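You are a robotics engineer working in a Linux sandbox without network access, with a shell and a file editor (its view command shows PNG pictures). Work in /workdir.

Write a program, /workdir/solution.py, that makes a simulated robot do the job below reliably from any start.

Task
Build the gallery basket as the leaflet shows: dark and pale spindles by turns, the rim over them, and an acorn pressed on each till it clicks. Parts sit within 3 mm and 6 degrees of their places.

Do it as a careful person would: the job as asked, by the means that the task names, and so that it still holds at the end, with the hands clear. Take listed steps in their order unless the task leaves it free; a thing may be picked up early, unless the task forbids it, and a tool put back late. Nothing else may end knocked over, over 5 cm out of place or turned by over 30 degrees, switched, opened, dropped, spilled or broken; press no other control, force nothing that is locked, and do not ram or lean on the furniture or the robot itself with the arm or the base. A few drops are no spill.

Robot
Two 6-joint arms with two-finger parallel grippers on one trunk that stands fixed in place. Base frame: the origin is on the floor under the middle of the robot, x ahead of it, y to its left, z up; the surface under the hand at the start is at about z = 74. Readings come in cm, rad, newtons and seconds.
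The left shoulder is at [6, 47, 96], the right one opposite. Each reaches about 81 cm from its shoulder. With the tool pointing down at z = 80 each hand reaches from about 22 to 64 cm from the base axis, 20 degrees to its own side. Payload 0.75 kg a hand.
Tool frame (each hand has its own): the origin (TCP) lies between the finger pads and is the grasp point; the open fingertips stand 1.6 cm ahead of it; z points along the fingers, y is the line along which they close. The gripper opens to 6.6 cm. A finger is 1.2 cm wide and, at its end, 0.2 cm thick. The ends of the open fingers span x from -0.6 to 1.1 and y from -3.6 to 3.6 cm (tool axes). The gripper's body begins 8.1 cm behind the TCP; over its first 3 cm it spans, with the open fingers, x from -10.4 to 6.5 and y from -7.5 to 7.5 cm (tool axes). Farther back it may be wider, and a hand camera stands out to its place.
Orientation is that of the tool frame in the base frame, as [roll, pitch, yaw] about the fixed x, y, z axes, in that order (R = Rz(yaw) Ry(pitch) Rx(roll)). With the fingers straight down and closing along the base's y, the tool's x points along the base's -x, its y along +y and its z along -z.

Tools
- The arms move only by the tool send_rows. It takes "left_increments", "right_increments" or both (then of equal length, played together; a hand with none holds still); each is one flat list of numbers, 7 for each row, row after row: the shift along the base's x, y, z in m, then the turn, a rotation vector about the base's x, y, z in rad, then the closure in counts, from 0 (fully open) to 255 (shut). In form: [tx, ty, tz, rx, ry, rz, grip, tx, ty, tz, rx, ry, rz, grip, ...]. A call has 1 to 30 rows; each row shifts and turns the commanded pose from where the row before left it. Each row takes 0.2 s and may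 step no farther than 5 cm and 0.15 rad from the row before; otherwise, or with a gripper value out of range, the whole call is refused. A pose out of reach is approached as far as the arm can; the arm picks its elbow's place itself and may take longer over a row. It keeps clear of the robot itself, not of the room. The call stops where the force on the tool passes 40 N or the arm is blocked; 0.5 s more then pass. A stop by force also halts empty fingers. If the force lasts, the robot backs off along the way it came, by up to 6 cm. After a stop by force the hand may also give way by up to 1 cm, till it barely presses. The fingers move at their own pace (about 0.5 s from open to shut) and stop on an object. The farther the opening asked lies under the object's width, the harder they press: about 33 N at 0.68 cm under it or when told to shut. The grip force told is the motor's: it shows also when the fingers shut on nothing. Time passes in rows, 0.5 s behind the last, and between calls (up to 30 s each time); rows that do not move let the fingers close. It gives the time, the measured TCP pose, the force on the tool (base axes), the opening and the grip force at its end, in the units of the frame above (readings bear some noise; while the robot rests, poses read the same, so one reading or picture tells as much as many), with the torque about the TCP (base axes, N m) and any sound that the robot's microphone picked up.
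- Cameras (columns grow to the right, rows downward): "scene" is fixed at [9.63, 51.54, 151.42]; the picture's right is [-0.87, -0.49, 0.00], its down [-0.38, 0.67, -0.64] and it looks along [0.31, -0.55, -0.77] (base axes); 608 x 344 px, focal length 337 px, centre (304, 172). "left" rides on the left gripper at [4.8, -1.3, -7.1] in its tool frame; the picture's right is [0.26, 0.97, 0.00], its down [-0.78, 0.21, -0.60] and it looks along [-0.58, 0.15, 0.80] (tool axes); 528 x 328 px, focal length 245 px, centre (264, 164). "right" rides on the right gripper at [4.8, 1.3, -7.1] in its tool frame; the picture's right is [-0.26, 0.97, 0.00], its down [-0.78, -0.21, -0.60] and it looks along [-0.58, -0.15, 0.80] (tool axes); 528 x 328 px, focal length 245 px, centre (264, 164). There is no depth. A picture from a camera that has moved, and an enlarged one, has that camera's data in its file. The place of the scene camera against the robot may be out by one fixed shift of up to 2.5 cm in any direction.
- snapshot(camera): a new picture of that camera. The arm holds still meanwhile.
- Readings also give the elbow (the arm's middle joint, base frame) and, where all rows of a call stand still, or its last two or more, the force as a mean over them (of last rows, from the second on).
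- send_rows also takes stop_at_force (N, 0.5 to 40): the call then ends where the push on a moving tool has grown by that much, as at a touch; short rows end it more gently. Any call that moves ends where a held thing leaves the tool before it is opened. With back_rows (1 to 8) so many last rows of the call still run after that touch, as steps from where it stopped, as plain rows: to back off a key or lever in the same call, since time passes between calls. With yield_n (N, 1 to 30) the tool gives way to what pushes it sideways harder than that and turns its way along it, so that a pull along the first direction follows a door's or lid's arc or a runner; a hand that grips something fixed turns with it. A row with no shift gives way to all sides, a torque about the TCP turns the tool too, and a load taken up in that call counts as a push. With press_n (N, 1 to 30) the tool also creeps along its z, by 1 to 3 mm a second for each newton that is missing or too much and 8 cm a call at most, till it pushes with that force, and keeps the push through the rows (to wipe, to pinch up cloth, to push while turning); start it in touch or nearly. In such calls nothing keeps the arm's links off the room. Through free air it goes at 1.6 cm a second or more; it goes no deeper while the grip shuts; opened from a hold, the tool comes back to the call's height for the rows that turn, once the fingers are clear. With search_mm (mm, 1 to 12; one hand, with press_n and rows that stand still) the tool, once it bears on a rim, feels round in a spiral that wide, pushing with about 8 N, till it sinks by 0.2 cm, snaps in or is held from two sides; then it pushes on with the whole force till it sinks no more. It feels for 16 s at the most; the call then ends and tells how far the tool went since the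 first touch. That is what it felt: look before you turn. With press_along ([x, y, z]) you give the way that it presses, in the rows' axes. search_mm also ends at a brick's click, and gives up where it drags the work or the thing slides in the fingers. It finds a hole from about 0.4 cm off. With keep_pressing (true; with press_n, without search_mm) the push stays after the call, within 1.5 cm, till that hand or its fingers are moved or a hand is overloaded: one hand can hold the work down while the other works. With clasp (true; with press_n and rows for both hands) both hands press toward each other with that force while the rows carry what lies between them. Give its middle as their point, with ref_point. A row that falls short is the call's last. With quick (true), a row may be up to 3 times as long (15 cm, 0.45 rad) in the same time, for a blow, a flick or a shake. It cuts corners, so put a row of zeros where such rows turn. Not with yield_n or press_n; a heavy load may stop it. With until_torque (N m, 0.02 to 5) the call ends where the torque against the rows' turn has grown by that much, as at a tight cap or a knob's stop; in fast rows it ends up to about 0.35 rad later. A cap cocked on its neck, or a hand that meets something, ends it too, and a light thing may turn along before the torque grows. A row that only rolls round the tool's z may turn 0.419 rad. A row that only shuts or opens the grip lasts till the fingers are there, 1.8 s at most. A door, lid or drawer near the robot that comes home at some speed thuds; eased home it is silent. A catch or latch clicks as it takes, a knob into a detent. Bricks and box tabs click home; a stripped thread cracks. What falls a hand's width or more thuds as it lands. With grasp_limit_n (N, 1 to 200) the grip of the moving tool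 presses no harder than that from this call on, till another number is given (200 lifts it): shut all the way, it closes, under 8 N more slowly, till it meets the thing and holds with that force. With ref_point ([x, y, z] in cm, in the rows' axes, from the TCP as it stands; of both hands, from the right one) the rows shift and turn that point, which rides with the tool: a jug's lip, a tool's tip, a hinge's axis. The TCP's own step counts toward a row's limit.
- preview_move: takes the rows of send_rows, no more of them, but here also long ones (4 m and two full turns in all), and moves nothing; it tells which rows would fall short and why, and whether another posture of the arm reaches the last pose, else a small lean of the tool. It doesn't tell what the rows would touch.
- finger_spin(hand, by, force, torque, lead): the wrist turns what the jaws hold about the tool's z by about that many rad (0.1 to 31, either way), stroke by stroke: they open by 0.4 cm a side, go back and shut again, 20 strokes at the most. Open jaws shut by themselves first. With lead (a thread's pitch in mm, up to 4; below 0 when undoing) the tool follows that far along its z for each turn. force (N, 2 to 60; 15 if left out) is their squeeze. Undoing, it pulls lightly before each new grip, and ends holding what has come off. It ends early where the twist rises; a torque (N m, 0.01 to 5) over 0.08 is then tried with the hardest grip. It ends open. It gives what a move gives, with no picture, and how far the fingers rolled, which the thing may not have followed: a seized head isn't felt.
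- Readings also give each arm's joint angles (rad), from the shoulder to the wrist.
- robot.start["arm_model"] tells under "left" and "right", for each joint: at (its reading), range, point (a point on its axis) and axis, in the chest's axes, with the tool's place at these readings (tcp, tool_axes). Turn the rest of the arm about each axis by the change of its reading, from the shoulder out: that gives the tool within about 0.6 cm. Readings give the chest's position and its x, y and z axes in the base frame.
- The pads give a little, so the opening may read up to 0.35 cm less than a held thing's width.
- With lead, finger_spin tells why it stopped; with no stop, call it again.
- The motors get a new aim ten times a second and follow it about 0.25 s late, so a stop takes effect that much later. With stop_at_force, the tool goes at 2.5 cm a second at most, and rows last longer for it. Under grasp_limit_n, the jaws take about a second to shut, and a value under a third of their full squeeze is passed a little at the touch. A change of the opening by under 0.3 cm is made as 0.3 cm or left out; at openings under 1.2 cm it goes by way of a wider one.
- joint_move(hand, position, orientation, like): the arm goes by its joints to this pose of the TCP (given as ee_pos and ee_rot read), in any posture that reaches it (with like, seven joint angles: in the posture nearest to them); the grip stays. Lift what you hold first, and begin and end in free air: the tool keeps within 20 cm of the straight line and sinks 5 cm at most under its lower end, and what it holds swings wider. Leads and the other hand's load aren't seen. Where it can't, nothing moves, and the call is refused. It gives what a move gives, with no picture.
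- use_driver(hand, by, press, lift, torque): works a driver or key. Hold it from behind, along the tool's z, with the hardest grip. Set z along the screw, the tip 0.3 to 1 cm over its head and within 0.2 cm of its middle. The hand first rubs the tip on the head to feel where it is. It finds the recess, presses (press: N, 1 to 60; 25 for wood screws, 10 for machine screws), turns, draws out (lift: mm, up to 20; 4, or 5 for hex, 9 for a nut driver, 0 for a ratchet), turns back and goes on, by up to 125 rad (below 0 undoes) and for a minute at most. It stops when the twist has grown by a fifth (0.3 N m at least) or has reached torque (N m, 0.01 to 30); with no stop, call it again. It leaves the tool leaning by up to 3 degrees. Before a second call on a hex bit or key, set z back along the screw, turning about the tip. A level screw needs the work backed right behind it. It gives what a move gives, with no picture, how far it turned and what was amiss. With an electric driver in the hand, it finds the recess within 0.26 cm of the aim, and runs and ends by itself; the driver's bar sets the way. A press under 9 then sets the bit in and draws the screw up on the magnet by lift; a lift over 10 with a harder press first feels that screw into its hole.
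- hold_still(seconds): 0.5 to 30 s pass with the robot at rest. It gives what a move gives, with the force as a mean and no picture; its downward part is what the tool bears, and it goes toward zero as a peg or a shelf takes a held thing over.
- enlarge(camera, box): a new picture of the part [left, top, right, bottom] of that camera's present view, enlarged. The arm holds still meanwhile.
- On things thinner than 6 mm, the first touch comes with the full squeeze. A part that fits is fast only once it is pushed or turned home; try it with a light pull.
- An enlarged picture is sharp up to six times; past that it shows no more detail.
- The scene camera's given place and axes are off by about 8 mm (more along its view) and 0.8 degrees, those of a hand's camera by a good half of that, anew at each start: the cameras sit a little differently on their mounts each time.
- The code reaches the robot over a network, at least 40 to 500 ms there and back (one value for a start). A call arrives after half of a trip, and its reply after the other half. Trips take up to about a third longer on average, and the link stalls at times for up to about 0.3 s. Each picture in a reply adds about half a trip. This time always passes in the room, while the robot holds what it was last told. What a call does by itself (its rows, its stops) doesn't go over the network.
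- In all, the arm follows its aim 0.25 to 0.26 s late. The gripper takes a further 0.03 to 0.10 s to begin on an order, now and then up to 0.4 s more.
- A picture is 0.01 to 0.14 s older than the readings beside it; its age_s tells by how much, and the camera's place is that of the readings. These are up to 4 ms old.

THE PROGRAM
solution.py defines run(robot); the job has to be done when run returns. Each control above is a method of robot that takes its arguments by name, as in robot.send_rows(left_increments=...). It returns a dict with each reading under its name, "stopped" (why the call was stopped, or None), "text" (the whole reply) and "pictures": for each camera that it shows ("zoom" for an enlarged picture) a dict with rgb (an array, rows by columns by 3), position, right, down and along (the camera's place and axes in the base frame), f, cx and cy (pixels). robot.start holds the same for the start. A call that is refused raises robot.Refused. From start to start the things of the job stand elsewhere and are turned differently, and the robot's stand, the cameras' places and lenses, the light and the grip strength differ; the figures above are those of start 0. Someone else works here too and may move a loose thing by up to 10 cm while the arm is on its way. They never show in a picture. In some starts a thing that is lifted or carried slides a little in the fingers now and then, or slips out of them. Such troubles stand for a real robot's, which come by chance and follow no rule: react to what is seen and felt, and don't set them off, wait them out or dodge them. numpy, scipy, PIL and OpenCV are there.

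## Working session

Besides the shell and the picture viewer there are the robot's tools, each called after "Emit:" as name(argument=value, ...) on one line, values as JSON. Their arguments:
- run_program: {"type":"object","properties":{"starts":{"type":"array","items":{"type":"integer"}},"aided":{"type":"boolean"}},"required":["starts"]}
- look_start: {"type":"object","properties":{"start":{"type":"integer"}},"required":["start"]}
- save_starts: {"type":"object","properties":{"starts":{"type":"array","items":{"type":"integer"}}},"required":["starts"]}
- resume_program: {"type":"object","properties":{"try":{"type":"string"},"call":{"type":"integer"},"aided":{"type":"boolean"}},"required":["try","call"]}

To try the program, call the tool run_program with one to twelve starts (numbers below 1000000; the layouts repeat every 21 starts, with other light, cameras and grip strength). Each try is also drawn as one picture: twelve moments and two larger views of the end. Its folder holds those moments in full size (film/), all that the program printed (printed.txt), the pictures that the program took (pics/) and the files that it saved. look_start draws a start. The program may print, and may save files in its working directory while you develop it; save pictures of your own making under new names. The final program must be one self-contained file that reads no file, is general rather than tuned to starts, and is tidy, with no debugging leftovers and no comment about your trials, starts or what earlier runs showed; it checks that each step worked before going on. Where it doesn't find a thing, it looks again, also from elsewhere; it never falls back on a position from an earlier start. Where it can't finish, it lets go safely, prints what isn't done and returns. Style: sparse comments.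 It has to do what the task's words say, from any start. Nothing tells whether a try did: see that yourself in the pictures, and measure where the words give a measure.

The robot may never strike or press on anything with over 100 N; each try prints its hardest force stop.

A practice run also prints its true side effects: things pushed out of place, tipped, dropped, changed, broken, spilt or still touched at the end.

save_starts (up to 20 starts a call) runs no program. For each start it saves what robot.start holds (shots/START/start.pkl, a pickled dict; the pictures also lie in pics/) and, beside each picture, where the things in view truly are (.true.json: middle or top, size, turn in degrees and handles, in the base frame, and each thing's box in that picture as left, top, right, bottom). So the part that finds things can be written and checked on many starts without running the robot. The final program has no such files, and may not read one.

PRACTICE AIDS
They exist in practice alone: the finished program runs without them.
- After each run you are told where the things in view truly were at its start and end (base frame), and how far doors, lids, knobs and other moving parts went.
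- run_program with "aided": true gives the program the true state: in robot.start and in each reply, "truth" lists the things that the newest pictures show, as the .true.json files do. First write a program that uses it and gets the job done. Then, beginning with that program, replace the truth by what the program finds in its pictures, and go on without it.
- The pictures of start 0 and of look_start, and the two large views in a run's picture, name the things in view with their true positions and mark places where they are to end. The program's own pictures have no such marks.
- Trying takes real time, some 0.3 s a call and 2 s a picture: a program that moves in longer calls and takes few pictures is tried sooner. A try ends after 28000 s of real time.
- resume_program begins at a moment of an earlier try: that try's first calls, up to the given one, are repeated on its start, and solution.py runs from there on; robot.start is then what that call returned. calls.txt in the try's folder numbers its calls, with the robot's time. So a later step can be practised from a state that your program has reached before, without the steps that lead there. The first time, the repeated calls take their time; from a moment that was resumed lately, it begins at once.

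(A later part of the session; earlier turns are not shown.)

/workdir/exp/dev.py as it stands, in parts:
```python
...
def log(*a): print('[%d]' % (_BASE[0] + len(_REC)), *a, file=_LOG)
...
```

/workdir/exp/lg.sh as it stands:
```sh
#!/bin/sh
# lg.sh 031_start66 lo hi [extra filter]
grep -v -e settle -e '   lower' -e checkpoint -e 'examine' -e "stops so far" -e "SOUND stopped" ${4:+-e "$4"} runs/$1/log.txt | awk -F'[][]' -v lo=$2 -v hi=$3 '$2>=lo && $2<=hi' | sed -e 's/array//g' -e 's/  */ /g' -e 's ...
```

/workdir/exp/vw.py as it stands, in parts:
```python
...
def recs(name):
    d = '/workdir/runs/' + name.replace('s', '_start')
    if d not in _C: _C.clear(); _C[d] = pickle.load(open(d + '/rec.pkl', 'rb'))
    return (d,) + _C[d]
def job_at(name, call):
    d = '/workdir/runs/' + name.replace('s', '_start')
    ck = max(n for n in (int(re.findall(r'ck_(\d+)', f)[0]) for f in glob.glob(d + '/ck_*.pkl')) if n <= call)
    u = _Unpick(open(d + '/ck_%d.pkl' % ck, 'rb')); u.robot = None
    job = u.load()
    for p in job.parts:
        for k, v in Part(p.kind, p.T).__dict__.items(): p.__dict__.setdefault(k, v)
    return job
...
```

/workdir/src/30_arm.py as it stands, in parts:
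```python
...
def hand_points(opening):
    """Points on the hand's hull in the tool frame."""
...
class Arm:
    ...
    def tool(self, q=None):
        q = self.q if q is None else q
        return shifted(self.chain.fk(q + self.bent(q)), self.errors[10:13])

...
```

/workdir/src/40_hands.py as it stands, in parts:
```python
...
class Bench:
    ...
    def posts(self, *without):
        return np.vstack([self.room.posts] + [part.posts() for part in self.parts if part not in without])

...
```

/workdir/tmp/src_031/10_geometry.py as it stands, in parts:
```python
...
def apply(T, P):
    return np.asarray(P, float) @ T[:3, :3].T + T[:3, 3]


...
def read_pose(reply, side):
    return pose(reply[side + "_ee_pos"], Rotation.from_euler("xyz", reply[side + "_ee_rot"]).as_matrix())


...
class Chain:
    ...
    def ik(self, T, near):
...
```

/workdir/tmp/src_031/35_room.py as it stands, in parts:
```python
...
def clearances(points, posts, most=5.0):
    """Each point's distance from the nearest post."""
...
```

View /workdir/tmp/a.png

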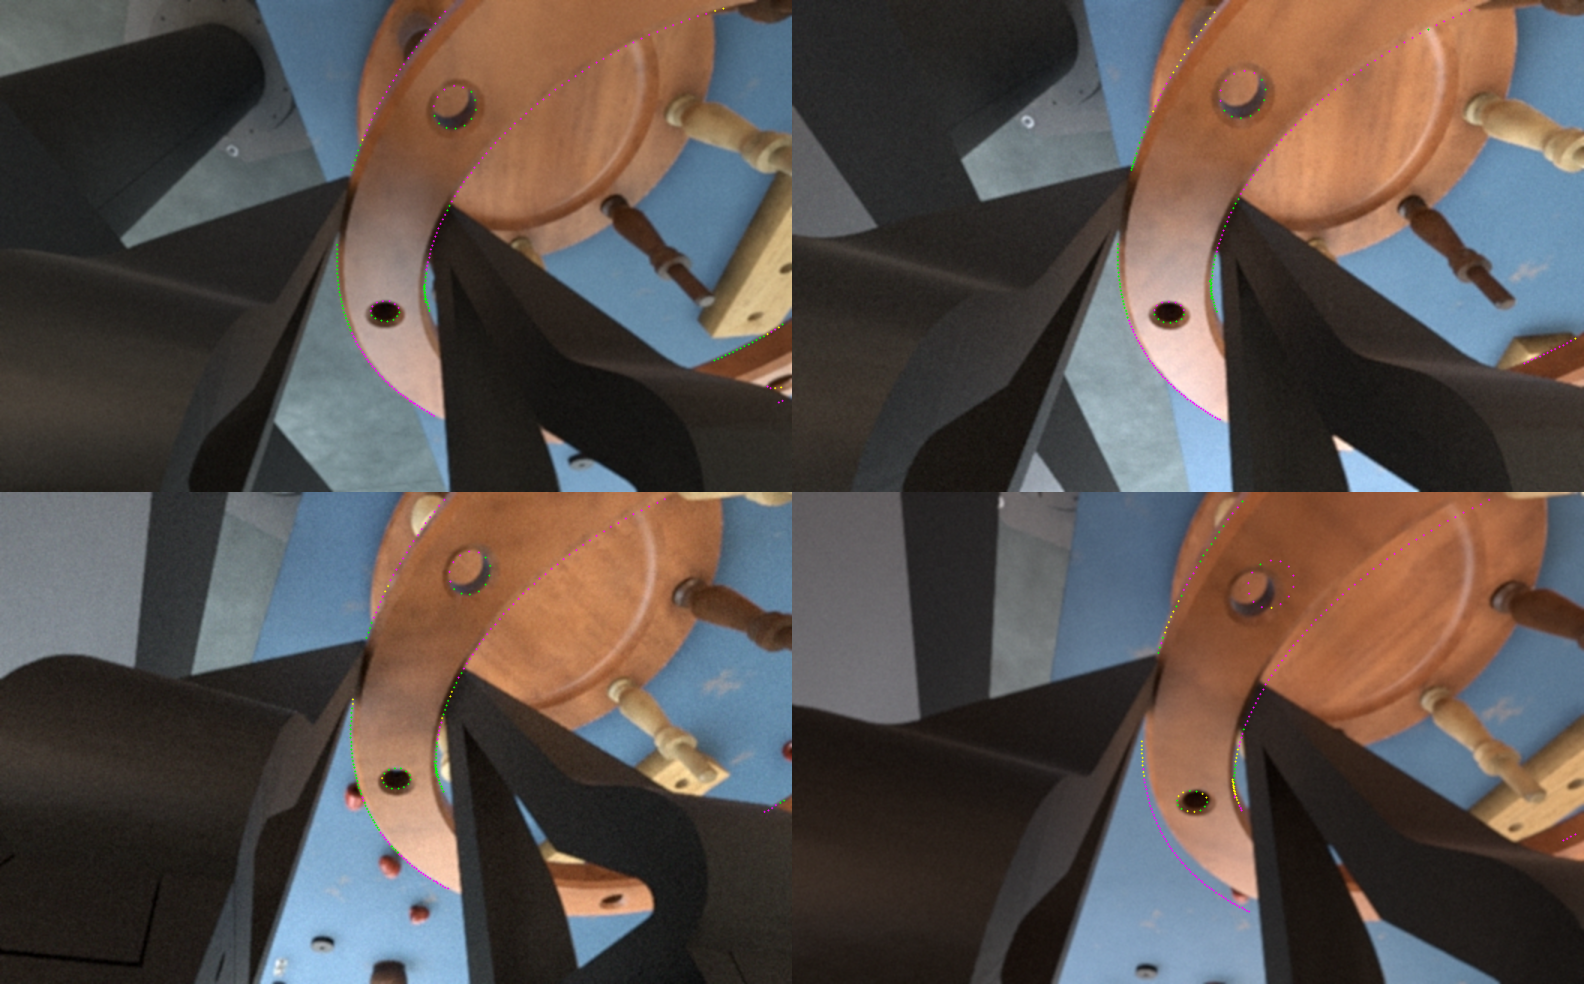

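```bash
cd /workdir; grep "begin\|towed" runs/033_start65/log.txt | cut -c1-300; exp/lg.sh 033_start65 0 330 "\(refit\|in hand\|basket\|hover\|entered\|seated\|check\|at grip\|gripped\)" | head -30; echo ...;  exp/lg.sh 033_start65 540 600 | head -20; echo ...; exp/lg.sh 033_start65 760 860 "\(basket\|hover\|push\)" | head -50
```

```text
[61] begin dish [49.58 -3.22 74.  ] rim [36.43 20.59 74.  ] site [37.5 -1.  74. ] acorns [[42.4, -15.6], [31.6, -1.6], [48.4, -19.2], [62.8, -7.6], [62.4, -2.0], [48.8, -28.8], [42.8, -20.4], [29.6, -12.8]]
[193] towed [37.72 -1.11 74.  ] [37.5 -1.  74. ]
[61] rack dark [0.81 0.78 0.83 0.68] [ 56.5 -18.5 57.21 -33.48]
[61] rack pale [0.8 0.48 0.56 0.5 ] [60.5 30.5 55.61 16.32]
[61] begin dish [49.58 -3.22 74. ] rim [36.43 20.59 74. ] site [37.5 -1. 74. ] acorns [[42.4, -15.6], [31.6, -1.6], [48.4, -19.2], [62.8, -7.6], [62.4, -2.0], [48.8, -28.
[64] plan acorn [ 41.74 -16.57 74.94] [0.61 0.79 0.01] cost 4.00 None
[64] plan acorn [ 41.74 -16.57 74.94] [0.61 0.79 0.01] cost 0.02 ('right', ([ 0.01, 0.01, -1. ]), ([ 36.94, -30.56, 74.94]))
[89] plan acorn [32.28 -0.88 74.98] [-0.74 -0.67 0. ] cost 4.00 None
[89] plan acorn [32.28 -0.88 74.98] [-0.74 -0.67 0. ] cost 0.07 ('left', ([-0., -0., -1.]), ([35.11, 20.8 , 74.94]))
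[119] plan acorn [ 28.88 -13.88 74.91] [0.69 0.72 0.01] cost 0.91 ('right', ([-0.44, -0.46, -0.77]), ([ 36., -20., 74.]))
[154] tow right floor 1.0228360305697095 [ 0.13 0.15 -0.98] [ 0.1 0.17 -0.98]
[193] towed [37.72 -1.11 74. ] [37.5 -1. 74. ]
[193] plan dark [ 56.5 -18.5 74.9] [0. 0. 1.] cost 0.19 ('right', ([ 0.26, 0.15, -0.96]), ([43.14, 4.43, 74.7 ]))
[223] plan dark [ 56.74 -23.49 74.9 ] [0. 0. 1.] cost 0.05 ('right', ([ 0.17, 0.1 , -0.98]), ([32.17, 4.29, 74.65]))
[264] plan dark [ 56.98 -28.49 74.9 ] [0. 0. 1.] cost 0.02 ('right', ([ 0.09, 0.03, -1. ]), ([43.28, -6.53, 74.77]))
[292] plan dark [ 57.21 -33.48 74.9 ] [0. 0. 1.] cost 0.01 ('right', ([ 0., 0., -1.]), ([32.36, -6.64, 74.71]))
[327] missed
...
[541] refit acorn [ 0. -0. -0.02 0. -0. -0. ] share 0.99 n 135
[541] plan acorn [ 47.23 -19.14 74.95] [1. 0.01 0.01] cost 4.00 None
[541] plan acorn [ 47.23 -19.14 74.95] [1. 0.01 0.01] cost 0.03 ('right', ([ 0.01, 0. , -1. ]), ([ 42.89, -32.44, 74.94]))
[544] refit acorn [-0.06 -0.01 -0. -0. 0.02 0. ] share 0.99 n 148
[546] refit acorn [ 0.01 -0.03 -0. -0. 0. -0. ] share 0.97 n 146
[550] at grip [ 0.1 0.01 0.09 0.01 -0. -0. ]
[551] gripped 1.69 [ 0.02 -0.03 -0.05 0.01 -0. 0. ]
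[565] refit acorn [ 0.02 0.01 -0.02 -0. -0. 0. ] share 0.94 n 118
[565] plan acorn [62.25 -1.5 74.94] [ 0.24 -0.97 0. ] cost 4.00 None
[565] plan acorn [62.25 -1.5 74.94] [ 0.24 -0.97 0. ] cost 4.00 None
[565] plan acorn [62.25 -1.5 74.94] [ 0.24 -0.97 0. ] cost inf None
[565] SETBACK the acorn part cannot be taken where it lies
[568] refit acorn [ 0.01 0.01 -0.02 0. 0. 0. ] share 0.92 n 111
[568] plan acorn [63.52 -8.6 74.96] [-0.57 0.82 -0. ] cost 4.00 None
[568] plan acorn [63.52 -8.6 74.96] [-0.57 0.82 -0. ] cost 0.49 ('right', ([ 0.53, 0.36, -0.77]), ([ 44.81, -47.97, 74.94]))
[571] refit acorn [-0.02 -0.04 0. -0. -0. -0.01] share 0.89 n 111
[574] refit acorn [ 0.01 -0. -0. 0.01 0. 0.02] share 0.90 n 116
[577] at grip [ 0.03 -0.02 -0.07 0. 0. -0. ]
[578] gripped 2.29 [ 0.06 -0.07 -0.09 0. 0. -0. ]
[592] refit acorn [-0. 0. -0. 0. 0. 0.] share 0.94 n 118
...
[771] on top left [-0. -0. -1.] [ 0.14 -0.15 -0.24]
[772] SOUND heard snap
[779] refit acorn [ 0.01 0.02 -0.01 0.01 0. 0.01] share 0.90 n 131
[779] plan acorn [62.31 -1.5 74.9 ] [ 0.24 -0.97 -0.01] cost 4.00 None
[779] plan acorn [62.31 -1.5 74.9 ] [ 0.24 -0.97 -0.01] cost 4.00 None
[779] plan acorn [62.31 -1.5 74.9 ] [ 0.24 -0.97 -0.01] cost 2.84 ('right', ([ 0.41, 0.62, -0.67]), ([62.31, -1.5 , 74.9 ]))
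[782] refit acorn [ 0.03 -0. -0.01 0.02 0. 0.02] share 0.90 n 130
[784] refit acorn [-0. -0.02 -0.02 -0. -0. 0.01] share 0.93 n 136
[788] at grip [-0.05 -0.08 0.04 -0. -0. -0. ]
[789] gripped 2.13 [-0.06 -0.03 -0.01 -0.01 -0. -0. ]
[791] STOP stopped in row 1 (right hand): the held thing left the tool
[791] SETBACK the right arm did not get through: stopped in row 1 (right hand): the held thing left the tool
[792] SETBACK the acorn part slipped out of the fingers
[825] search acorn [[66.0, -1.2, 74.0, 0.0, 0.0, 1.0], [43.6, -32.0, 74.0, 0.0, 0.0, 1.0], [37.6, -30.4, 74.0, 0.0, 0.0, 1.0], [43.6, -38.4, 74.0, 0.0, 0.0, 1.0], [45.2, 
[827] refit acorn [ 0.03 0.02 -0.03 0. -0. 0. ] share 0.97 n 123
[827] plan acorn [64.92 -1.03 75.07] [ 0.93 -0.31 -0.19] cost 4.00 None
[827] plan acorn [64.92 -1.03 75.07] [ 0.93 -0.31 -0.19] cost 4.00 None
[827] plan acorn [64.92 -1.03 75.07] [ 0.93 -0.31 -0.19] cost inf None
[827] SETBACK the acorn part cannot be taken where it lies
[831] refit acorn [ 0.03 -0.01 -0.02 -0. -0. 0. ] share 0.94 n 127
[831] plan acorn [64.8 -0.87 75.07] [ 0.93 -0.32 -0.18] cost 4.00 None
[831] plan acorn [64.8 -0.87 75.07] [ 0.93 -0.32 -0.18] cost 4.00 None
[831] plan acorn [64.8 -0.87 75.07] [ 0.93 -0.32 -0.18] cost inf None
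[831] SETBACK the acorn part cannot be taken where it lies
[835] refit acorn [ 0. 0. -0.01 -0. 0. -0. ] share 0.98 n 121
[835] plan acorn [ 37.02 -30.58 74.91] [ 0.88 0.47 -0. ] cost 1.25 ('right', ([-0.51, -0.42, -0.75]), ([ 38., -24., 74.]))
[838] refit acorn [ 0.02 -0.02 0.03 -0. 0. -0. ] share 0.97 n 131
[840] refit acorn [ 0.02 -0. 0.03 0. -0. -0. ] share 0.99 n 136
[843] at grip [-0.05 -0.13 -0.02 -0. 0. 0. ]
[844] gripped 1.69 [-0.1 -0.17 -0.13 -0. 0. -0. ]
```

View /workdir/runs/033_start65/film.png

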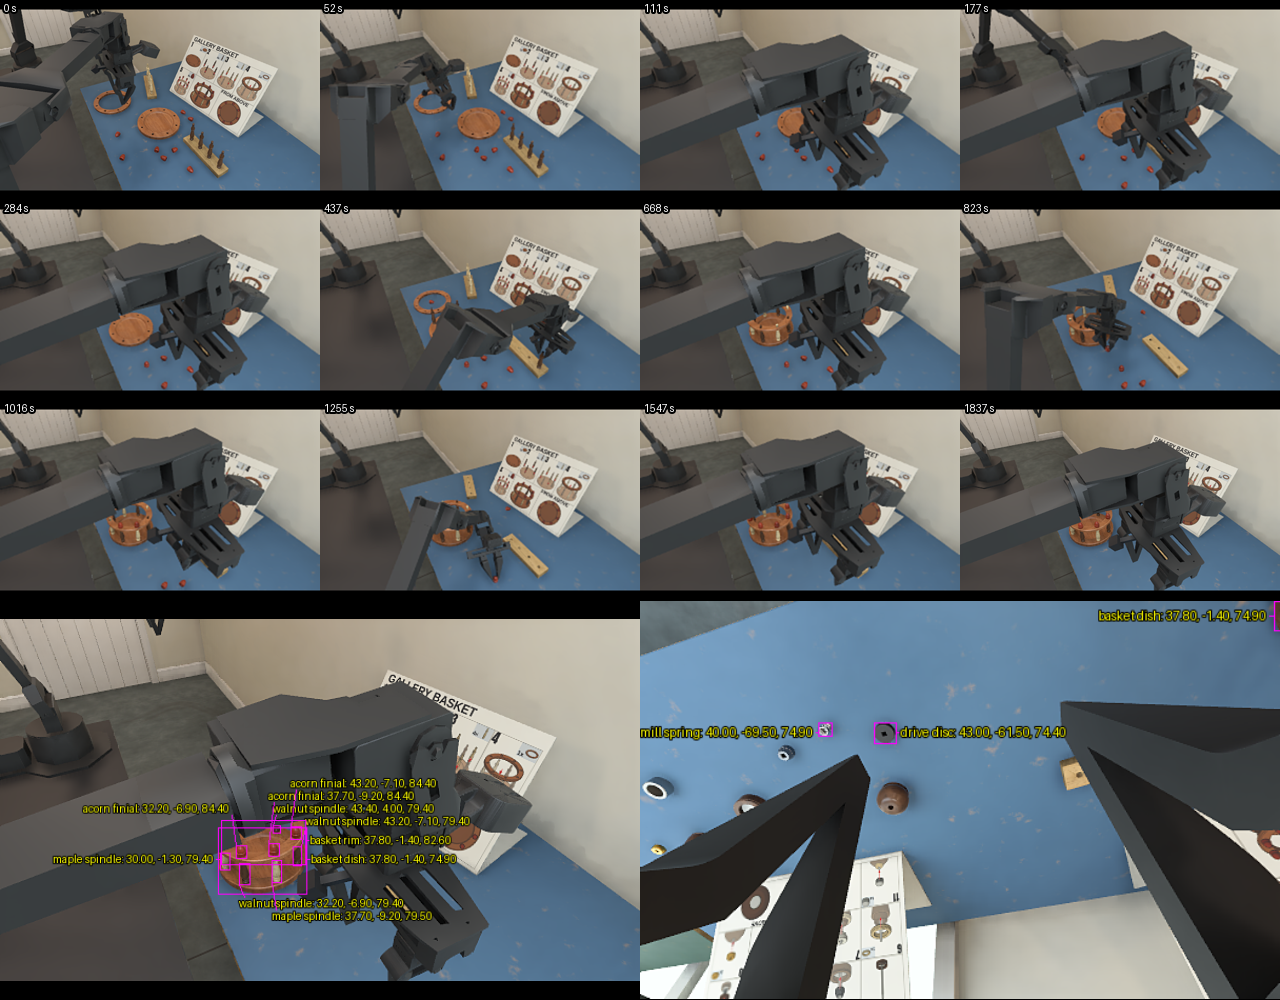

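```bash
cd /workdir; grep "begin\|towed" runs/033_start73/log.txt | cut -c1-300; grep -n "SETBACK" runs/033_start73/log.txt | cut -c1-90 | awk '{printf "%s | ", $0} END {print ""}' | sed -e 's/SETBACK//g' -e 's/[0-9]*:\[/[/g' | cut -c1-1500; exp/lg.sh 033_start73 985 1075 "refit" | head -90
```

```text
[61] begin dish [53.38  5.55 74.  ] rim [43.78 35.93 74.  ] site [41.5  1.  74. ] acorns [[66.4, 12.0], [38.4, 10.0], [40.4, -12.0], [34.4, -14.4], [66.4, -33.2], [36.0, -2.4], [46.8, -32.8], [44.4, -19.2]]
[196] towed [41.44  0.65 74.  ] [41.5  1.  74. ]
[851]  an acorn is not on its peg | [1027]  an acorn did not click | [1041]  an acorn did not click | [1119]  an acorn did not click | [1137]  an acorn did not click | [1153]  an acorn did not click | [1169]  an acorn did not click | [1182]  an acorn did not click | [1198]  an acorn did not click | [1215]  an acorn did not click | [1231]  an acorn did not click | [1248]  an acorn did not click | [1260]  an acorn did not click | [1275]  an acorn did not click | [1294]  an acorn did not click | [1307]  an acorn did not click | [1323]  an acorn did not click | [1344]  an acorn did not click | [1361]  an acorn did not click | [1378]  an acorn did not click | [1395]  an acorn did not click | [1407]  an acorn did not click | [1426]  an acorn did not click | [1442]  an acorn did not click | [1461]  an acorn did not click | [1475]  the right arm did not get through: stopped in row 1 (right hand): the  | [1495]  an acorn did not click | [1513]  an acorn did not click | [1532]  an acorn did not click | [1549]  an acorn did not click | [1568]  an acorn did not click | [1586]  an acorn did not click | [1602]  an acorn did not click | 
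[988] basket [ 0.06 0.07 0.05 0. -0. -0. ] share 0.84 n 237 doubt 0.062
[990] basket [-0.04 0.04 0.04 0. -0. -0. ] share 0.58 n 175 doubt 0.025
[992] in hand [-0.03 -0.03 0.07 0.02 -0. -0. ] shares [0.96] 98
[999] hover [0.01 0.02 0.33]
[1001] entered 0
[1003] push 8 [-0.07 -0.02 -0.12] [ 7.27 7. 12.04] 1.78
[1004] push 12 [-0.16 -0.19 -0.16] [ 0.97 -0.19 13.53] 1.76
[1005] push 16 [-0.14 -0.2 -0.19] [ 7.38 7.08 17.7 ] 1.76
[1007] in hand [-0.1 0.02 0.01 -0.03 -0.04 0.01] shares [0.93] 100
[1007] unclicked at [-0.15 -0.11 -0.1 ] [ 0. -0.04 1. ]
[1011] check acorn [ 0.02 0.04 -0.05 0. -0.01 -0. ] share 0.92 n 120
[1015] basket [-0.01 -0.04 -0.08 -0. 0. 0. ] share 0.85 n 270 doubt 0.063
[1023] on top right [ 0.34 0.34 -0.88] [ 0.03 -0.08 -0.35]
[1024] push 10 [-0.57 -0.53 -1.68] [1.62 2.6 8.34] 0.9
[1027] SETBACK an acorn did not click
[1030] basket [ 0.06 -0.05 -0.07 -0. 0. 0.01] share 0.85 n 245 doubt 0.060
[1037] on top right [ 0.33 0.34 -0.88] [ 0.04 0.06 -0.3 ]
[1038] push 10 [-0.52 -0.44 -1.64] [1.91 2.67 8.15] 1.0
[1041] SETBACK an acorn did not click
[1047] plan acorn [ 38.86 -32.58 74.84] [0.92 0.4 0. ] cost 1.05 ('right', ([-0.59, -0.25, -0.77]), ([ 40., -26., 74.]))
[1056] at grip [ 0.01 -0.03 0.1 -0. 0.01 0. ]
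[1057] gripped 1.66 [-0.04 -0.07 0.03 -0. 0.01 0. ]
[1072] plan acorn [ 40. -26.24 74.11] [0.01 0. 1. ] cost 0.90 ('right', ([-0.49, -0. , -0.87]), ([47.25, 5.88, 83.2 ]))
```

```bash
cd /workdir; grep "on top\|push \|snap\|pop" runs/033_start73/log.txt | sed -e 's/  */ /g' | awk -F'[][]' '$2>1100' | cut -c1-100 | head -60; python3 exp/show.py 3 0.9 033s73:1007,1011,1015,1030,1109,1123
```

```text
[1115] on top right [ 0.32 0.35 -0.88] [ 0.08 0.13 -0.21]
[1116] push 10 [-0.39 -0.44 -1.07] [ 2.23 2.31 11.51] 0.92
[1133] on top right [ 0.31 0.48 -0.82] [-0.14 -0.17 -0.49]
[1134] push 10 [-0.4 -0.57 -1.35] [0.38 1.73 8.55] 0.9
[1146] on top right [ 0.21 0.33 -0.92] [-0.04 0.01 -0.21]
[1147] push 10 [-0.28 -0.33 -0.54] [ 3.32 5.14 14.57] 1.24
[1148] push 14 [-0.25 -0.22 -0.54] [ 4.85 8.06 18.11] 1.24
[1149] push 18 [-0.25 -0.25 -0.55] [-1.04 -2.08 18.78] 1.24
[1150] push 22 [-0.24 -0.24 -0.56] [ -5.2 -10.14 19.57] 1.24
[1162] on top right [ 0. 0. -1.] [-0.15 -0.15 -0.21]
[1163] push 10 [ 0.05 0.05 -0.24] [ 2.1 3.04 16.42] 1.14
[1164] push 14 [ 0.06 0.07 -0.25] [ 1.47 1.74 19.74] 1.14
[1165] push 18 [ 0.06 0.05 -0.32] [ 5.9 8.04 24.93] 1.2
[1166] push 22 [ 0.02 0.02 -0.35] [ 2.34 3.76 25.58] 1.24
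[1178] on top right [ 0.29 0.48 -0.83] [-0.03 0.06 -0.25]
[1179] push 10 [-0.63 -0.79 -1.84] [2.43 1.78 9.07] 0.94
[1194] on top right [ 0.32 0.35 -0.88] [0.14 0.15 0.25]
[1195] push 10 [-0.49 -0.4 -2.02] [0.53 0.03 6.17] 0.96
[1211] on top right [ 0.07 0.13 -0.99] [-0.14 -0.03 -0.18]
[1212] push 10 [-0.54 0.28 -0.58] [ 1.51 7.85 13.88] 1.1
[1227] on top right [ 0.13 0.15 -0.98] [0.08 0.11 0.8 ]
[1228] push 10 [-0.21 -0.22 -1.09] [3.57 3.74 9.12] 1.04
[1241] on top right [ 0.19 0.22 -0.96] [ 0.01 0.04 -0.21]
[1242] push 10 [-0.03 -0.01 -0.38] [ 2.22 1.95 14.93] 1.2
[1243] push 14 [-0.07 -0.02 -0.39] [ 6.18 5.56 19.63] 1.2
[1244] push 18 [-0.11 -0.03 -0.41] [ 1.06 1.26 21.89] 1.2
[1245] push 22 [-0.14 -0.09 -0.48] [ 7.66 7.52 27.54] 1.24
[1256] on top right [ 0.3 0.48 -0.82] [-0.05 -0.16 -0.45]
[1257] push 10 [-0.4 -0.65 -1.39] [1.92 2.63 8.95] 0.92
[1268] on top right [ 0.2 0.33 -0.92] [ 0.02 -0.02 -0.19]
[1269] push 10 [-0.2 -0.19 -0.49] [-0.25 0.09 12.83] 1.18
[1270] push 14 [-0.14 -0.14 -0.49] [ 2.32 3.42 16.71] 1.18
[1271] push 18 [-0.15 -0.09 -0.51] [ 3.27 5.29 21.32] 1.18
[1272] push 22 [-0.19 -0.13 -0.57] [ 0.24 0.68 23.41] 1.22
[1287] on top right [-0. 0. -1.] [ 0.03 0.08 -0.17]
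[1288] push 10 [-0.01 0. -0.3 ] [ 0.44 0.22 13.66] 1.16
[1289] push 14 [ 0.01 0.06 -0.32] [ 5.46 7.65 20.68] 1.16
[1290] push 18 [-0.08 -0.03 -0.32] [ 6.79 8.74 24.25] 1.18
[1291] push 22 [-0.1 -0.05 -0.33] [ 2.22 3.21 24.63] 1.2
[1303] on top right [ 0.37 0.42 -0.83] [ 0. -0.13 -0.18]
[1304] push 10 [-0.5 -0.48 -1.89] [-1.48 -1.81 8.95] 1.0
[1319] on top right [ 0.32 0.36 -0.88] [0.13 0.27 0.75]
[1320] push 10 [-0.7 -0.78 -2.57] [-1.09 -0.73 2.17] 1.02
[1337] on top right [ 0.1 0.17 -0.98] [-0.03 0.05 -0.18]
[1338] push 10 [-0.08 -0.08 -0.34] [ 4.38 6.26 16.26] 1.18
[1339] push 14 [-0.11 -0.04 -0.35] [ 3.55 4.55 20.23] 1.18
[1340] push 18 [-0.18 -0.08 -0.37] [ 5.62 8.28 23.67] 1.18
[1341] push 22 [-0.17 -0.1 -0.38] [ 1.2 1.06 24.17] 1.2
[1357] on top right [ 0.06 0.08 -1. ] [0.16 0.11 0.69]
[1358] push 10 [-0.16 -0.04 -0.96] [1.96 2.74 9.49] 1.02
[1371] on top right [ 0.19 0.22 -0.96] [ 0.04 0.01 -0.17]
[1372] push 10 [-0.13 -0.19 -0.4 ] [ 0.54 0.52 12.1 ] 1.18
[1373] push 14 [-0.05 -0.12 -0.4 ] [ 0.48 1.23 17.15] 1.18
[1374] push 18 [-0.03 -0.13 -0.41] [ 6.42 6.29 21.7 ] 1.18
[1375] push 22 [-0.03 -0.16 -0.48] [ 6.93 6.77 24.32] 1.22
[1391] on top right [ 0.29 0.49 -0.82] [-0.13 -0.07 0.48]
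[1392] push 10 [-0.4 -0.58 -1.86] [1.97 1.81 6.19] 1.04
[1403] on top right [ 0.2 0.33 -0.92] [-0.02 -0.06 -0.19]
[1404] push 10 [-0.49 -0.62 -1.8 ] [1.03 3.59 7.31] 1.04
[1419] on top right [ 0. 0. -1.] [ 0.01 -0.04 -0.24]
```

View /workdir/tmp/a.png

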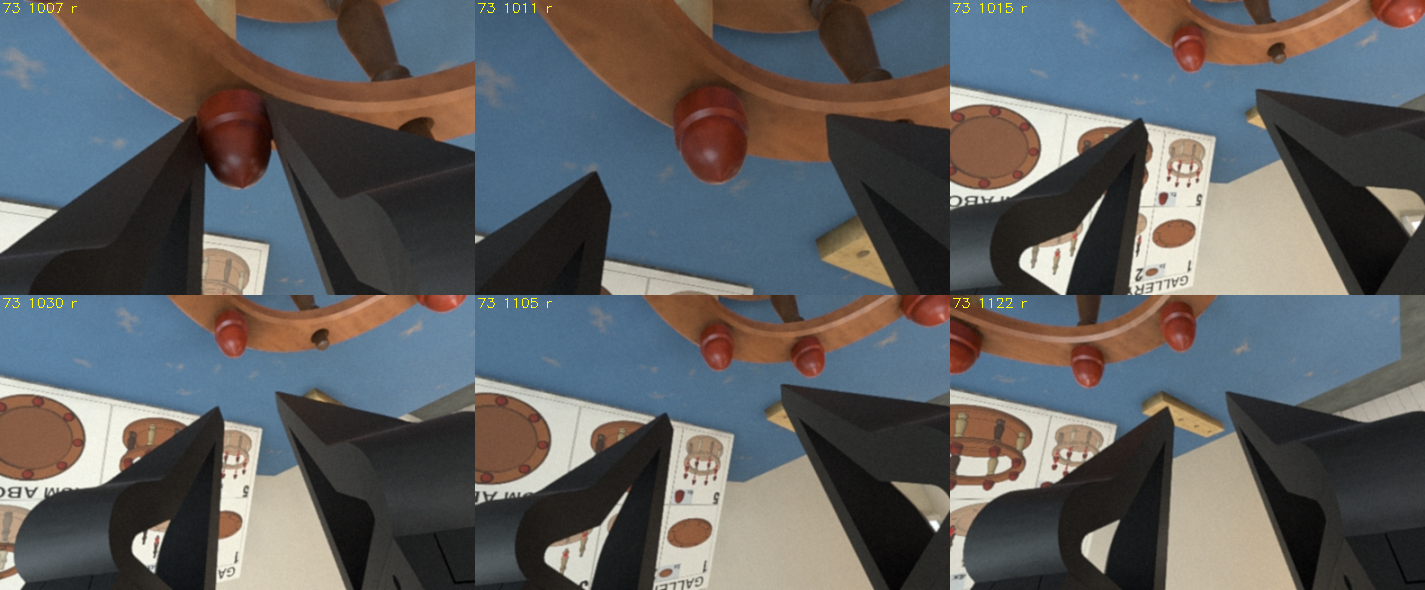

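```bash
cd /workdir; cat > exp/tops.py <<'EOF'
import re,glob,sys,numpy as np,collections
top=collections.defaultdict(lambda:[0,0,0]); grip=collections.Counter(); slides=[]
for d in sorted(sum([glob.glob('/workdir/runs/%s_*'%r) for r in sys.argv[1:]],[])):
    L=open(d+'/log.txt').read().split('\n'); 
    f=lambda s:np.array(s.split(),float)
    ev=[]; cur=None
    for l in L:
        if 'on top' in l:
            z=f(re.findall(r'\[([^]]*)\]',l)[1]); cur=dict(k='top',lean=np.arccos(min(-z[2],1)),p=[],snap=False); ev.append(cur)
        elif 'entered' in l: cur=dict(k='in',p=[],snap=False,lean=0); ev.append(cur)
        elif cur and ' push ' in l:
            b=re.findall(r'\[([^]]*)\]',l); cur['p'].append((int(l.split('push')[1].split()[0]),f(b[1]),f(b[2])))
        elif cur and 'heard' in l and 'snap' in l: cur['snap']=True
        elif 'checkpoint' in l: cur=None
    n=0
    for e in ev:
        if e['k']=='top':
            if '033_start73' in d:
                n+=1
                if n>5: continue
            t=top[round(e['lean'],1)]; t[0]+=e['snap']; 
            if not e['snap']: t[1 if e['p'] and (e['p'][-1][1][2]<-0.55 or np.hypot(*e['p'][-1][1][:2])>.55) else 2]+=1
        elif e['p']:
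            grip[(e['p'][-1][0],e['snap'])]+=1
            if not e['snap']: slides.append((e['p'][-1][0],round(-e['p'][-1][1][2],2),round(e['p'][-1][2][2]),d[-2:]))
for k in sorted(top): print('lean',k,'click/slid/stuck',top[k])
print(sorted(grip.items())); print(slides)
EOF
python3 exp/tops.py 031 033; python3 exp/tops.py 033 | head -8; python3 exp/ent.py 033 | tail -5
```

```text
lean 0.0 click/slid/stuck [15, 1, 8]
lean 0.1 click/slid/stuck [4, 0, 4]
lean 0.2 click/slid/stuck [1, 0, 2]
lean 0.3 click/slid/stuck [1, 4, 3]
lean 0.4 click/slid/stuck [4, 7, 2]
lean 0.5 click/slid/stuck [2, 3, 0]
lean 0.6 click/slid/stuck [0, 1, 0]
[((8, False), 1), ((8, True), 70), ((12, False), 8), ((12, True), 38), ((16, False), 30), ((16, True), 18)]
[(12, np.float64(0.6), 16, '13'), (16, np.float64(0.45), 19, '13'), (8, np.float64(0.65), 13, '13'), (16, np.float64(0.12), 15, '55'), (16, np.float64(0.31), 22, '57'), (16, np.float64(0.42), 22, '57'), (16, np.float64(0.35), 23, '57'), (16, np.float64(0.16), 15, '57'), (12, np.float64(0.55), 13, '57'), (12, np.float64(0.67), 19, '58'), (16, np.float64(0.39), 25, '58'), (12, np.float64(0.58), 16, '62'), (16, np.float64(0.5), 19, '62'), (16, np.float64(0.51), 12, '62'), (16, np.float64(0.16), 12, '62'), (16, np.float64(0.7), 16, '62'), (16, np.float64(0.66), 19, '62'), (16, np.float64(0.47), 17, '62'), (12, np.float64(0.58), 15, '67'), (16, np.float64(0.48), 17, '67'), (16, np.float64(0.3), 18, '67'), (16, np.float64(0.26), 21, '72'), (16, np.float64(0.24), 13, '72'), (16, np.float64(0.56), 17, '72'), (16, np.float64(0.43), 17, '72'), (16, np.float64(0.39), 18, '72'), (12, np.float64(0.63), 14, '14'), (12, np.float64(0.59), 17, '14'), (16, np.float64(0.44), 17, '14'), (12, np.float64(0.63), 13, '14'), (16, np.float64(0.44), 12, '65'), (16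, np.float64(0.26), 15, '68'), (16, np.float64(0.36), 21, '71'), (16, np.float64(0.29), 14, '71'), (16, np.float64(0.38), 10, '71'), (16, np.float64(0.13), 13, '71'), (16, np.float64(0.19), 14, '73'), (16, np.float64(0.19), 18, '73'), (16, np.float64(0.55), 16, '74')]
lean 0.0 click/slid/stuck [4, 0, 6]
lean 0.1 click/slid/stuck [3, 0, 4]
lean 0.2 click/slid/stuck [0, 0, 1]
lean 0.3 click/slid/stuck [0, 3, 2]
lean 0.4 click/slid/stuck [2, 5, 1]
lean 0.5 click/slid/stuck [0, 3, 0]
lean 0.6 click/slid/stuck [0, 1, 0]
[((8, True), 45), ((12, False), 3), ((12, True), 23), ((16, False), 10), ((16, True), 7)]
rim wiggled 1 hover [-0.11  0.    1.07] [0. 0. 0.] first [-0.15  0.02  0.78] [0. 0. 0.] last [-0.18 -0.01  0.04] [0. 0. 0.] far 0 reach 52.9
rim missed 4 hover [-0.08  0.03  1.  ] [0.05 0.02 0.05] first [-0.05  0.05  0.75] [0.08 0.06 0.06] last [ 0.21 -0.01  0.46] [0.12 0.04 0.12] far 0 reach 52.9
acorn direct 80 hover [-0.07 -0.    0.98] [0.05 0.05 0.1 ] first [0.04 0.01 0.69] [0.11 0.05 0.19] last [-0.02 -0.01 -0.08] [0.09 0.04 0.1 ] far 0 reach 54.3
acorn wiggled 9 hover [-0.07  0.02  1.06] [0.06 0.04 0.11] first [-0.01  0.02  0.76] [0.08 0.05 0.22] last [-0.05  0.   -0.08] [0.09 0.08 0.1 ] far 0 reach 56.0
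acorn missed 2 hover [-0.08  0.06  1.07] [0.02 0.03 0.01] first [-0.01  0.05  0.83] [0.15 0.01 0.25] last [0.09 0.02 0.37] [0.   0.   0.05] far 0 reach 61.5
```

```bash
cd /workdir; grep "begin\|towed" runs/033_start74/log.txt | cut -c1-300; grep -n "SETBACK" runs/033_start74/log.txt | cut -c1-90 | awk '{printf "%s | ", $0} END {print ""}' | sed -e 's/SETBACK//g' -e 's/[0-9]*:\[/[/g' -e 's/an acorn did not click/NC/g' | cut -c1-1500; exp/lg.sh 033_start74 1020 1100 "refit" | head -50; grep "on top\|snap" runs/033_start74/log.txt | sed -e 's/  */ /g' | awk -F'[][]' '$2>1100' | cut -c1-80 | head -24;  exp/lg.sh 033_start66 130 150
```

```text
[61] begin dish [44.15 12.15 74.  ] rim [33.05 42.22 74.  ] site [30.5  3.  74. ] acorns [[62.8, -9.6], [46.8, -27.6], [39.6, -17.6], [35.2, -10.4], [33.2, -4.8], [28.4, 8.8], [36.4, -23.2], [39.6, 27.2]]
[189] towed [30.58  1.87 74.  ] [30.5  3.  74. ]
[1045]  the right arm did not get through: stopped in row 2 (right hand): the h | [1063]  NC | [1078]  NC | [1096]  NC | [1111]  NC | [1128]  NC | [1145]  NC | [1160]  NC | [1178]  NC | [1195]  NC | [1210]  NC | [1225]  NC | [1241]  NC | [1257]  NC | [1277]  NC | [1293]  NC | [1314]  NC | [1332]  NC | [1354]  NC | [1370]  the right arm did not get through: stopped in row 3 (right hand): the  | 
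[1021] hover [-0.07 -0.09 0.22]
[1024] entered 0
[1026] push 8 [-0.03 -0.02 -0.11] [ 5.17 9.69 14.19] 1.68
[1027] push 12 [-0.18 -0.22 -0.53] [ 3.16 5.98 15.02] 1.68
[1028] push 16 [-0.19 -0.25 -0.55] [-0.43 -1.99 15.61] 1.68
[1030] in hand [-0.31 -0.03 -0.23 0. -0.05 -0. ] shares [0.86] 74
[1030] unclicked at [-0.08 0.17 0.07] [ 0. -0.02 1. ]
[1034] check acorn [ 0.1 0.08 -0. 0. -0.01 -0. ] share 0.94 n 123
[1038] basket [-0.04 -0.03 -0.07 -0. 0. 0. ] share 0.79 n 272 doubt 0.017
[1043] on top right [ 0.15 0.35 -0.92] [-0.06 -0.22 -0.26]
[1044] push 10 [-0.14 -0.08 -0.3 ] [ 0.57 0.78 11.39] 1.15
[1045] STOP stopped in row 2 (right hand): the held thing left the tool
[1045] SETBACK the right arm did not get through: stopped in row 2 (right hand): the held thing left the tool
[1050] basket [ 0.11 0.28 -0.05 -0. 0. -0. ] share 0.74 n 216 doubt 0.040
[1059] on top right [ 0.16 0.35 -0.92] [0.17 0.26 0.88]
[1060] push 10 [-0.27 -0.35 -1.31] [1.81 3.85 8.8 ] 1.13
[1063] SETBACK an acorn did not click
[1066] basket [ 0.03 0.01 -0.07 -0. -0. -0. ] share 0.77 n 227 doubt 0.034
[1074] on top right [ 0.16 0.35 -0.92] [0.11 0.33 0.61]
[1075] push 10 [-0.2 -0.28 -1.03] [ 1.23 2.41 10.37] 1.1
[1078] SETBACK an acorn did not click
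[1081] basket [ 0.05 0.01 -0.01 0. -0. 0. ] share 0.83 n 262 doubt 0.045
[1092] on top right [ 0.12 0.27 -0.95] [-0.06 0.01 0.29]
[1093] push 10 [-0.12 -0.27 -0.96] [ 5.6 7.59 13.04] 1.2
[1096] SETBACK an acorn did not click
[1099] basket [-0.01 0.01 -0.08 0. -0.01 0. ] share 0.80 n 260 doubt 0.018
[1107] on top right [ 0.16 0.36 -0.92] [0.12 0.35 0.78]
[1121] on top right [ 0. 0. -1.] [ 0.11 0.13 -0.16]
[1138] on top right [ 0. -0. -1.] [ 0.02 0.04 -0.15]
[1153] on top right [-0. -0. -1.] [-0.11 -0.14 -0.23]
[1171] on top right [ 0.08 0.06 -0.99] [ 0.07 0.06 -0.17]
[1188] on top right [ 0.06 0.09 -0.99] [-0.04 0.03 -0.21]
[1205] on top right [ 0.12 0.27 -0.96] [-0.12 -0.08 -0.24]
[1218] on top right [ 0.17 0.24 -0.96] [-0.12 -0.09 -0.38]
[1237] on top right [ 0.16 0.36 -0.92] [-0.13 0.11 0.89]
[1250] on top right [ 0. 0. -1.] [ 0.05 0.09 -0.26]
[1270] on top right [-0. 0. -1.] [ 0.1 0.12 -0.19]
[1286] on top right [-0. -0. -1.] [-0.04 0.02 -0.18]
[1307] on top right [ 0.08 0.06 -0.99] [ 0.05 0.09 -0.19]
[1325] on top right [ 0.06 0.08 -0.99] [-0.01 0.05 -0.16]
[1347] on top right [ 0.12 0.27 -0.96] [ 0.04 0.07 -0.13]
[1366] on top right [ 0.17 0.24 -0.96] [-0.12 -0.09 -0.29]
[1383] on top right [ 0.15 0.36 -0.92] [ 0.08 0.05 -0.12]
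[1387] SOUND heard snap
[130] refit acorn [ 0.04 0. -0.01 0. -0.01 0.01] share 0.89 n 117
[133] at grip [-0.02 0.08 0.14 0. 0. 0. ]
[134] gripped 1.74 [ 0.06 0.11 0.18 0. -0. 0. ]
[144] STOP stopped in row 2 (right hand): the force on the tool passed its limit at 45 N (the readings are from after the stop)
[144] SETBACK the right arm did not get through: stopped in row 2 (right hand): the force on the tool passed its limit at 45 N (the readings are from after the stop)
```

```bash
cd /workdir; awk -F'[][]' '$2>=120 && $2<=152' runs/033_start66/log.txt | sed -e 's/  */ /g' | cut -c1-150 | grep -v examine; python3 exp/show.py 3 0.9 033s66:128,130,147,149,151,153
```

```text
[122] refit acorn [-0.02 -0.01 0.02 -0. 0. 0. ] share 0.98 n 132
[122] plan acorn [59.36 -1.15 75.01] [-0.84 -0.55 -0. ] cost 1.38 ('right', array([ 0.67, 0.29, -0.68]), array([ 46., -46., 74.]))
[126] settle [0.08 0.12 1.06] [-0.01 0.01 -0. ]
[127] refit acorn [-0.1 -0.08 -0.01 -0. 0. -0.01] share 0.92 n 80
[128] settle [-0.28 -0.19 0.19] [ 0. 0. -0.]
[129] settle [-0.05 0.09 0.22] [-0. -0. 0.]
[130] refit acorn [ 0.04 0. -0.01 0. -0.01 0.01] share 0.89 n 117
[132] settle [-0.04 -0.15 0.23] [ 0. -0. 0.01]
[132] settle [-0.21 -0.23 0.66] [ 0. -0. 0.01]
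[133] settle [-0.01 0.09 0.12] [-0. -0. -0.]
[133] at grip [-0.02 0.08 0.14 0. 0. 0. ]
[134] gripped 1.74 [ 0.06 0.11 0.18 0. -0. 0. ]
[139] settle [-0.27 -0.05 0.35] [-0. -0.01 0.02]
[140] settle [ 0.11 -0.19 0.34] [-0.01 -0.02 0.03]
[141] settle [ 0.35 -0.34 0.34] [-0. -0.01 0.03]
[142] lower [ 0.43 -0.67 0.74] lag 0.13 F [-5.4 -7.9 33.3]
[143] lower [ 0.26 -0.7 0.58] lag 0.24 F [ -5.5 -12. 34.2]
[144] STOP stopped in row 2 (right hand): the force on the tool passed its limit at 45 N (the readings are from after the stop); the commanded pose is
[144] SETBACK the right arm did not get through: stopped in row 2 (right hand): the force on the tool passed its limit at 45 N (the readings are from 
[145] checkpoint 145 t=232
[149] settle [0.11 0.09 0.24] [-0. -0. 0.]
[150] settle [ 0.08 0.13 -0.04] [-0. -0. 0.]
[151] lower [0.1 0.05 0.31] lag 0.08 F [-5.9 0.7 9. ]
[152] lower [0.19 0.07 0.26] lag 0.33 F [-5.8 0.4 12.8]
```

View /workdir/tmp/a.png

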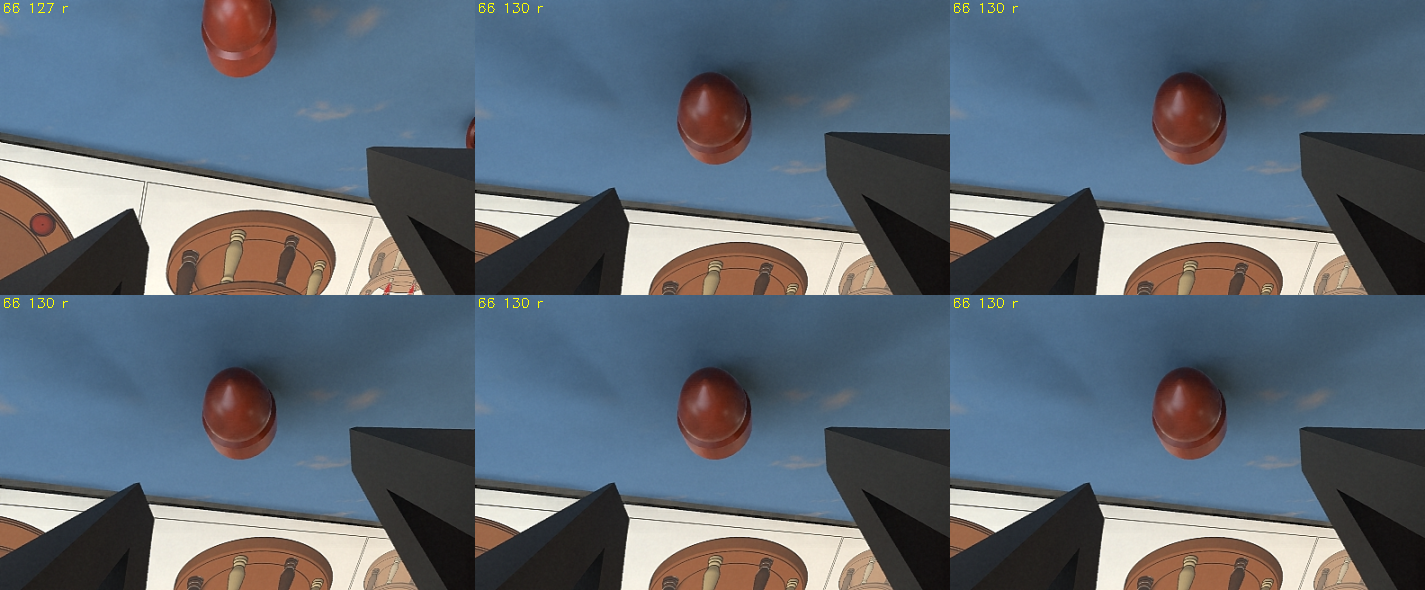

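```bash
cd /workdir; cat > tmp/t.py <<'EOF'
exec(open('/workdir/exp/vw.py').read())
name='033s66'
job=job_at(name,144); d,start,rec,base=recs(name)
arm=job.right
for call in range(135,153):
    r=rec[call-1]
    if r[0]!='send_rows': continue
    rep=r[2]; ja=rep['right_joint angles']
    q=arm.chain.ik(read_pose(rep,'right'),np.array([0,0,0,ja[4],0,ja[6]])*-arm.sign); T=arm.tool(q)
    P=apply(T,hand_points(1.7)); c=clearances(P,job.posts())
    print(call,T[:3,3],T[:3,2],T[:3,0],'F',rep['right_wrist_force'],rep['right_torque'],'low',P[P[:,2].argsort()[[0,30]]][:,2], 'clear %.1f'%c.min(),P[c.argmin()],q)
print([(p.kind,p.T[:2,3]) for p in job.parts])
cv2.imwrite('/workdir/tmp/a.png',cv2.resize(start['pictures']['scene']['rgb'][...,::-1],None,fx=1.8,fy=1.8))
EOF
python3 tmp/t.py
```

```text
135 [58.09 -1.62 79.63] [ 0.67  0.3  -0.67] [-0.5  -0.48 -0.72] F [7.9, 9.5, -6.0] [0.14, 0.0, 0.15] low [77.75 79.33] clear 1.4 [58.12 -0.6  77.75] [ 0.84  1.21  0.85 -0.87  0.38  0.77]
136 [59.3  -0.16 96.06] [ 0.77  0.4  -0.5 ] [-0.38 -0.35 -0.86] F [1.6, 1.6, -4.5] [-0.02, -0.05, 0.07] low [94.36 95.36] clear 5.0 [60.2   1.3  95.42] [ 0.84  0.98  0.84 -0.84  0.4   0.75]
137 [ 48.25 -48.11  87.82] [ 0.37  0.58 -0.73] [0.11 0.75 0.65] F [7.4, -1.3, -3.4] [-0.19, -0.08, -0.08] low [86.21 87.73] clear 5.0 [ 49.6  -47.68  86.64] [-0.3   0.51  1.81  0.89  0.9   0.84]
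138 [ 45.28 -47.26  78.22] [ 0.24  0.65 -0.72] [0.25 0.67 0.7 ] F [-0.2, -0.6, 4.7] [0.04, 0.03, 0.09] low [76.86 78.33] clear 3.6 [ 50.48 -55.12  83.97] [-0.32  0.76  1.84  0.96  0.9   0.75]
139 [ 45.25 -47.3   76.39] [ 0.25  0.65 -0.72] [0.27 0.67 0.7 ] F [-7.9, 1.6, 15.9] [-1.54, 0.73, -0.27] low [75.02 76.49] clear 3.0 [ 50.36 -55.27  82.06] [-0.32  0.81  1.84  1.    0.87  0.72]
140 [ 45.62 -47.43  76.38] [ 0.25  0.65 -0.72] [0.28 0.66 0.69] F [-12.1, 1.4, 20.7] [-2.29, 1.05, -0.65] low [75.   76.48] clear 2.7 [ 50.64 -55.49  82.01] [-0.32  0.82  1.82  1.    0.87  0.74]
141 [ 45.86 -47.58  76.38] [ 0.25  0.65 -0.72] [0.27 0.67 0.69] F [-16.4, 1.1, 28.4] [-3.59, 1.33, -1.43] low [75.02 76.5 ] clear 2.5 [ 50.89 -55.57  82.1 ] [-0.32  0.82  1.81  0.99  0.87  0.73]
142 [ 45.92 -47.9   76.22] [ 0.26  0.64 -0.72] [0.26 0.68 0.69] F [-5.4, -7.9, 33.3] [-4.65, 2.1, -0.84] low [74.85 76.34] clear 2.6 [ 50.87 -55.82  82.1 ] [-0.33  0.82  1.82  1.    0.86  0.71]
143 [ 45.74 -47.91  76.07] [ 0.27  0.63 -0.73] [0.24 0.69 0.68] F [-5.5, -12.0, 34.2] [-4.52, 1.97, -0.61] low [74.66 76.16] clear 2.8 [ 50.63 -55.69  82.18] [-0.33  0.82  1.83  1.02  0.84  0.67]
144 [ 45.62 -48.06  75.99] [ 0.28  0.62 -0.73] [0.24 0.69 0.68] F [-4.6, 0.3, 2.7] [-0.64, 0.1, -0.17] low [74.56 76.05] clear 3.0 [ 50.43 -55.81  82.19] [-0.33  0.81  1.84  1.02  0.83  0.66]
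145 [ 45.59 -47.87  78.68] [ 0.27  0.63 -0.73] [0.25 0.69 0.68] F [6.1, -2.6, -6.2] [-0.21, -0.11, -0.08] low [77.28 78.77] clear 4.0 [ 49.91 -57.38  83.04] [-0.33  0.74  1.85  0.96  0.87  0.75]
146 [ 46.09 -48.08  80.1 ] [ 0.29  0.62 -0.73] [0.22 0.7  0.68] F [5.7, -1.2, -6.6] [-0.14, -0.14, -0.12] low [78.66 80.14] clear 4.2 [ 50.3  -57.51  84.72] [-0.33  0.7   1.85  0.96  0.88  0.75]
147 [ 46.05 -47.59  79.81] [ 0.27  0.64 -0.72] [0.22 0.69 0.69] F [-6.0, 1.5, 1.8] [-0.19, -0.06, -0.07] low [78.4  79.88] clear 3.9 [ 50.46 -57.05  84.16] [-0.32  0.72  1.84  0.96  0.9   0.75]
148 [ 45.58 -47.12  78.  ] [ 0.24  0.65 -0.72] [0.25 0.67 0.7 ] F [-5.2, 1.0, 4.1] [0.12, 0.06, 0.12] low [76.65 78.11] clear 3.2 [ 50.8  -54.97  83.73] [-0.31  0.77  1.83  0.96  0.9   0.76]
149 [ 45.65 -47.17  76.28] [ 0.24  0.65 -0.72] [0.25 0.67 0.7 ] F [-5.7, 1.2, 4.6] [0.17, 0.09, 0.1] low [74.92 76.4 ] clear 2.4 [ 50.87 -55.04  82.  ] [-0.31  0.82  1.81  0.99  0.88  0.72]
150 [ 45.62 -47.13  76.  ] [ 0.24  0.65 -0.72] [0.25 0.67 0.7 ] F [-3.6, 2.0, 4.4] [0.17, 0.1, 0.11] low [74.64 76.12] clear 2.5 [ 50.84 -54.97  81.74] [-0.31  0.83  1.81  0.99  0.88  0.71]
151 [ 45.63 -47.21  75.78] [ 0.24  0.65 -0.72] [0.24 0.68 0.7 ] F [-5.9, 0.7, 9.0] [0.04, 0.03, 0.02] low [74.42 75.9 ] clear 2.5 [ 50.84 -55.03  81.55] [-0.32  0.84  1.81  1.    0.87  0.69]
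152 [ 45.72 -47.2   75.72] [ 0.25  0.65 -0.72] [0.24 0.68 0.7 ] F [-5.8, 0.4, 12.8] [0.18, 0.02, 0.14] low [74.36 75.83] clear 2.4 [ 50.89 -55.03  81.53] [-0.32  0.84  1.81  1.01  0.87  0.68]
[('dish', array([43.47,  7.41])), ('rim', array([37.45, 35.37])), ('dark', array([ 54., -15.])), ('dark', array([ 54.24, -19.99])), ('dark', array([ 54.48, -24.99])), ('dark', array([ 54.71, -29.98])), ('pale', array([54.5, 38. ])), ('pale', array([56.84, 33.58])), ('pale', array([59.19, 29.17])), ('pale', array([61.53, 24.75])), ('acorn', array([ 45.05, -35.47])), ('acorn', array([60.4, 11.2])), ('acorn', array([ 39.13, -28.45])), ('acorn', array([ 37.2, -19.6])), ('acorn', array([58.8, -1.6])), ('acorn', array([ 45.2, -18. ])), ('acorn', array([ 38. , -36.8])), ('acorn', array([ 30. , -21.2]))]
```

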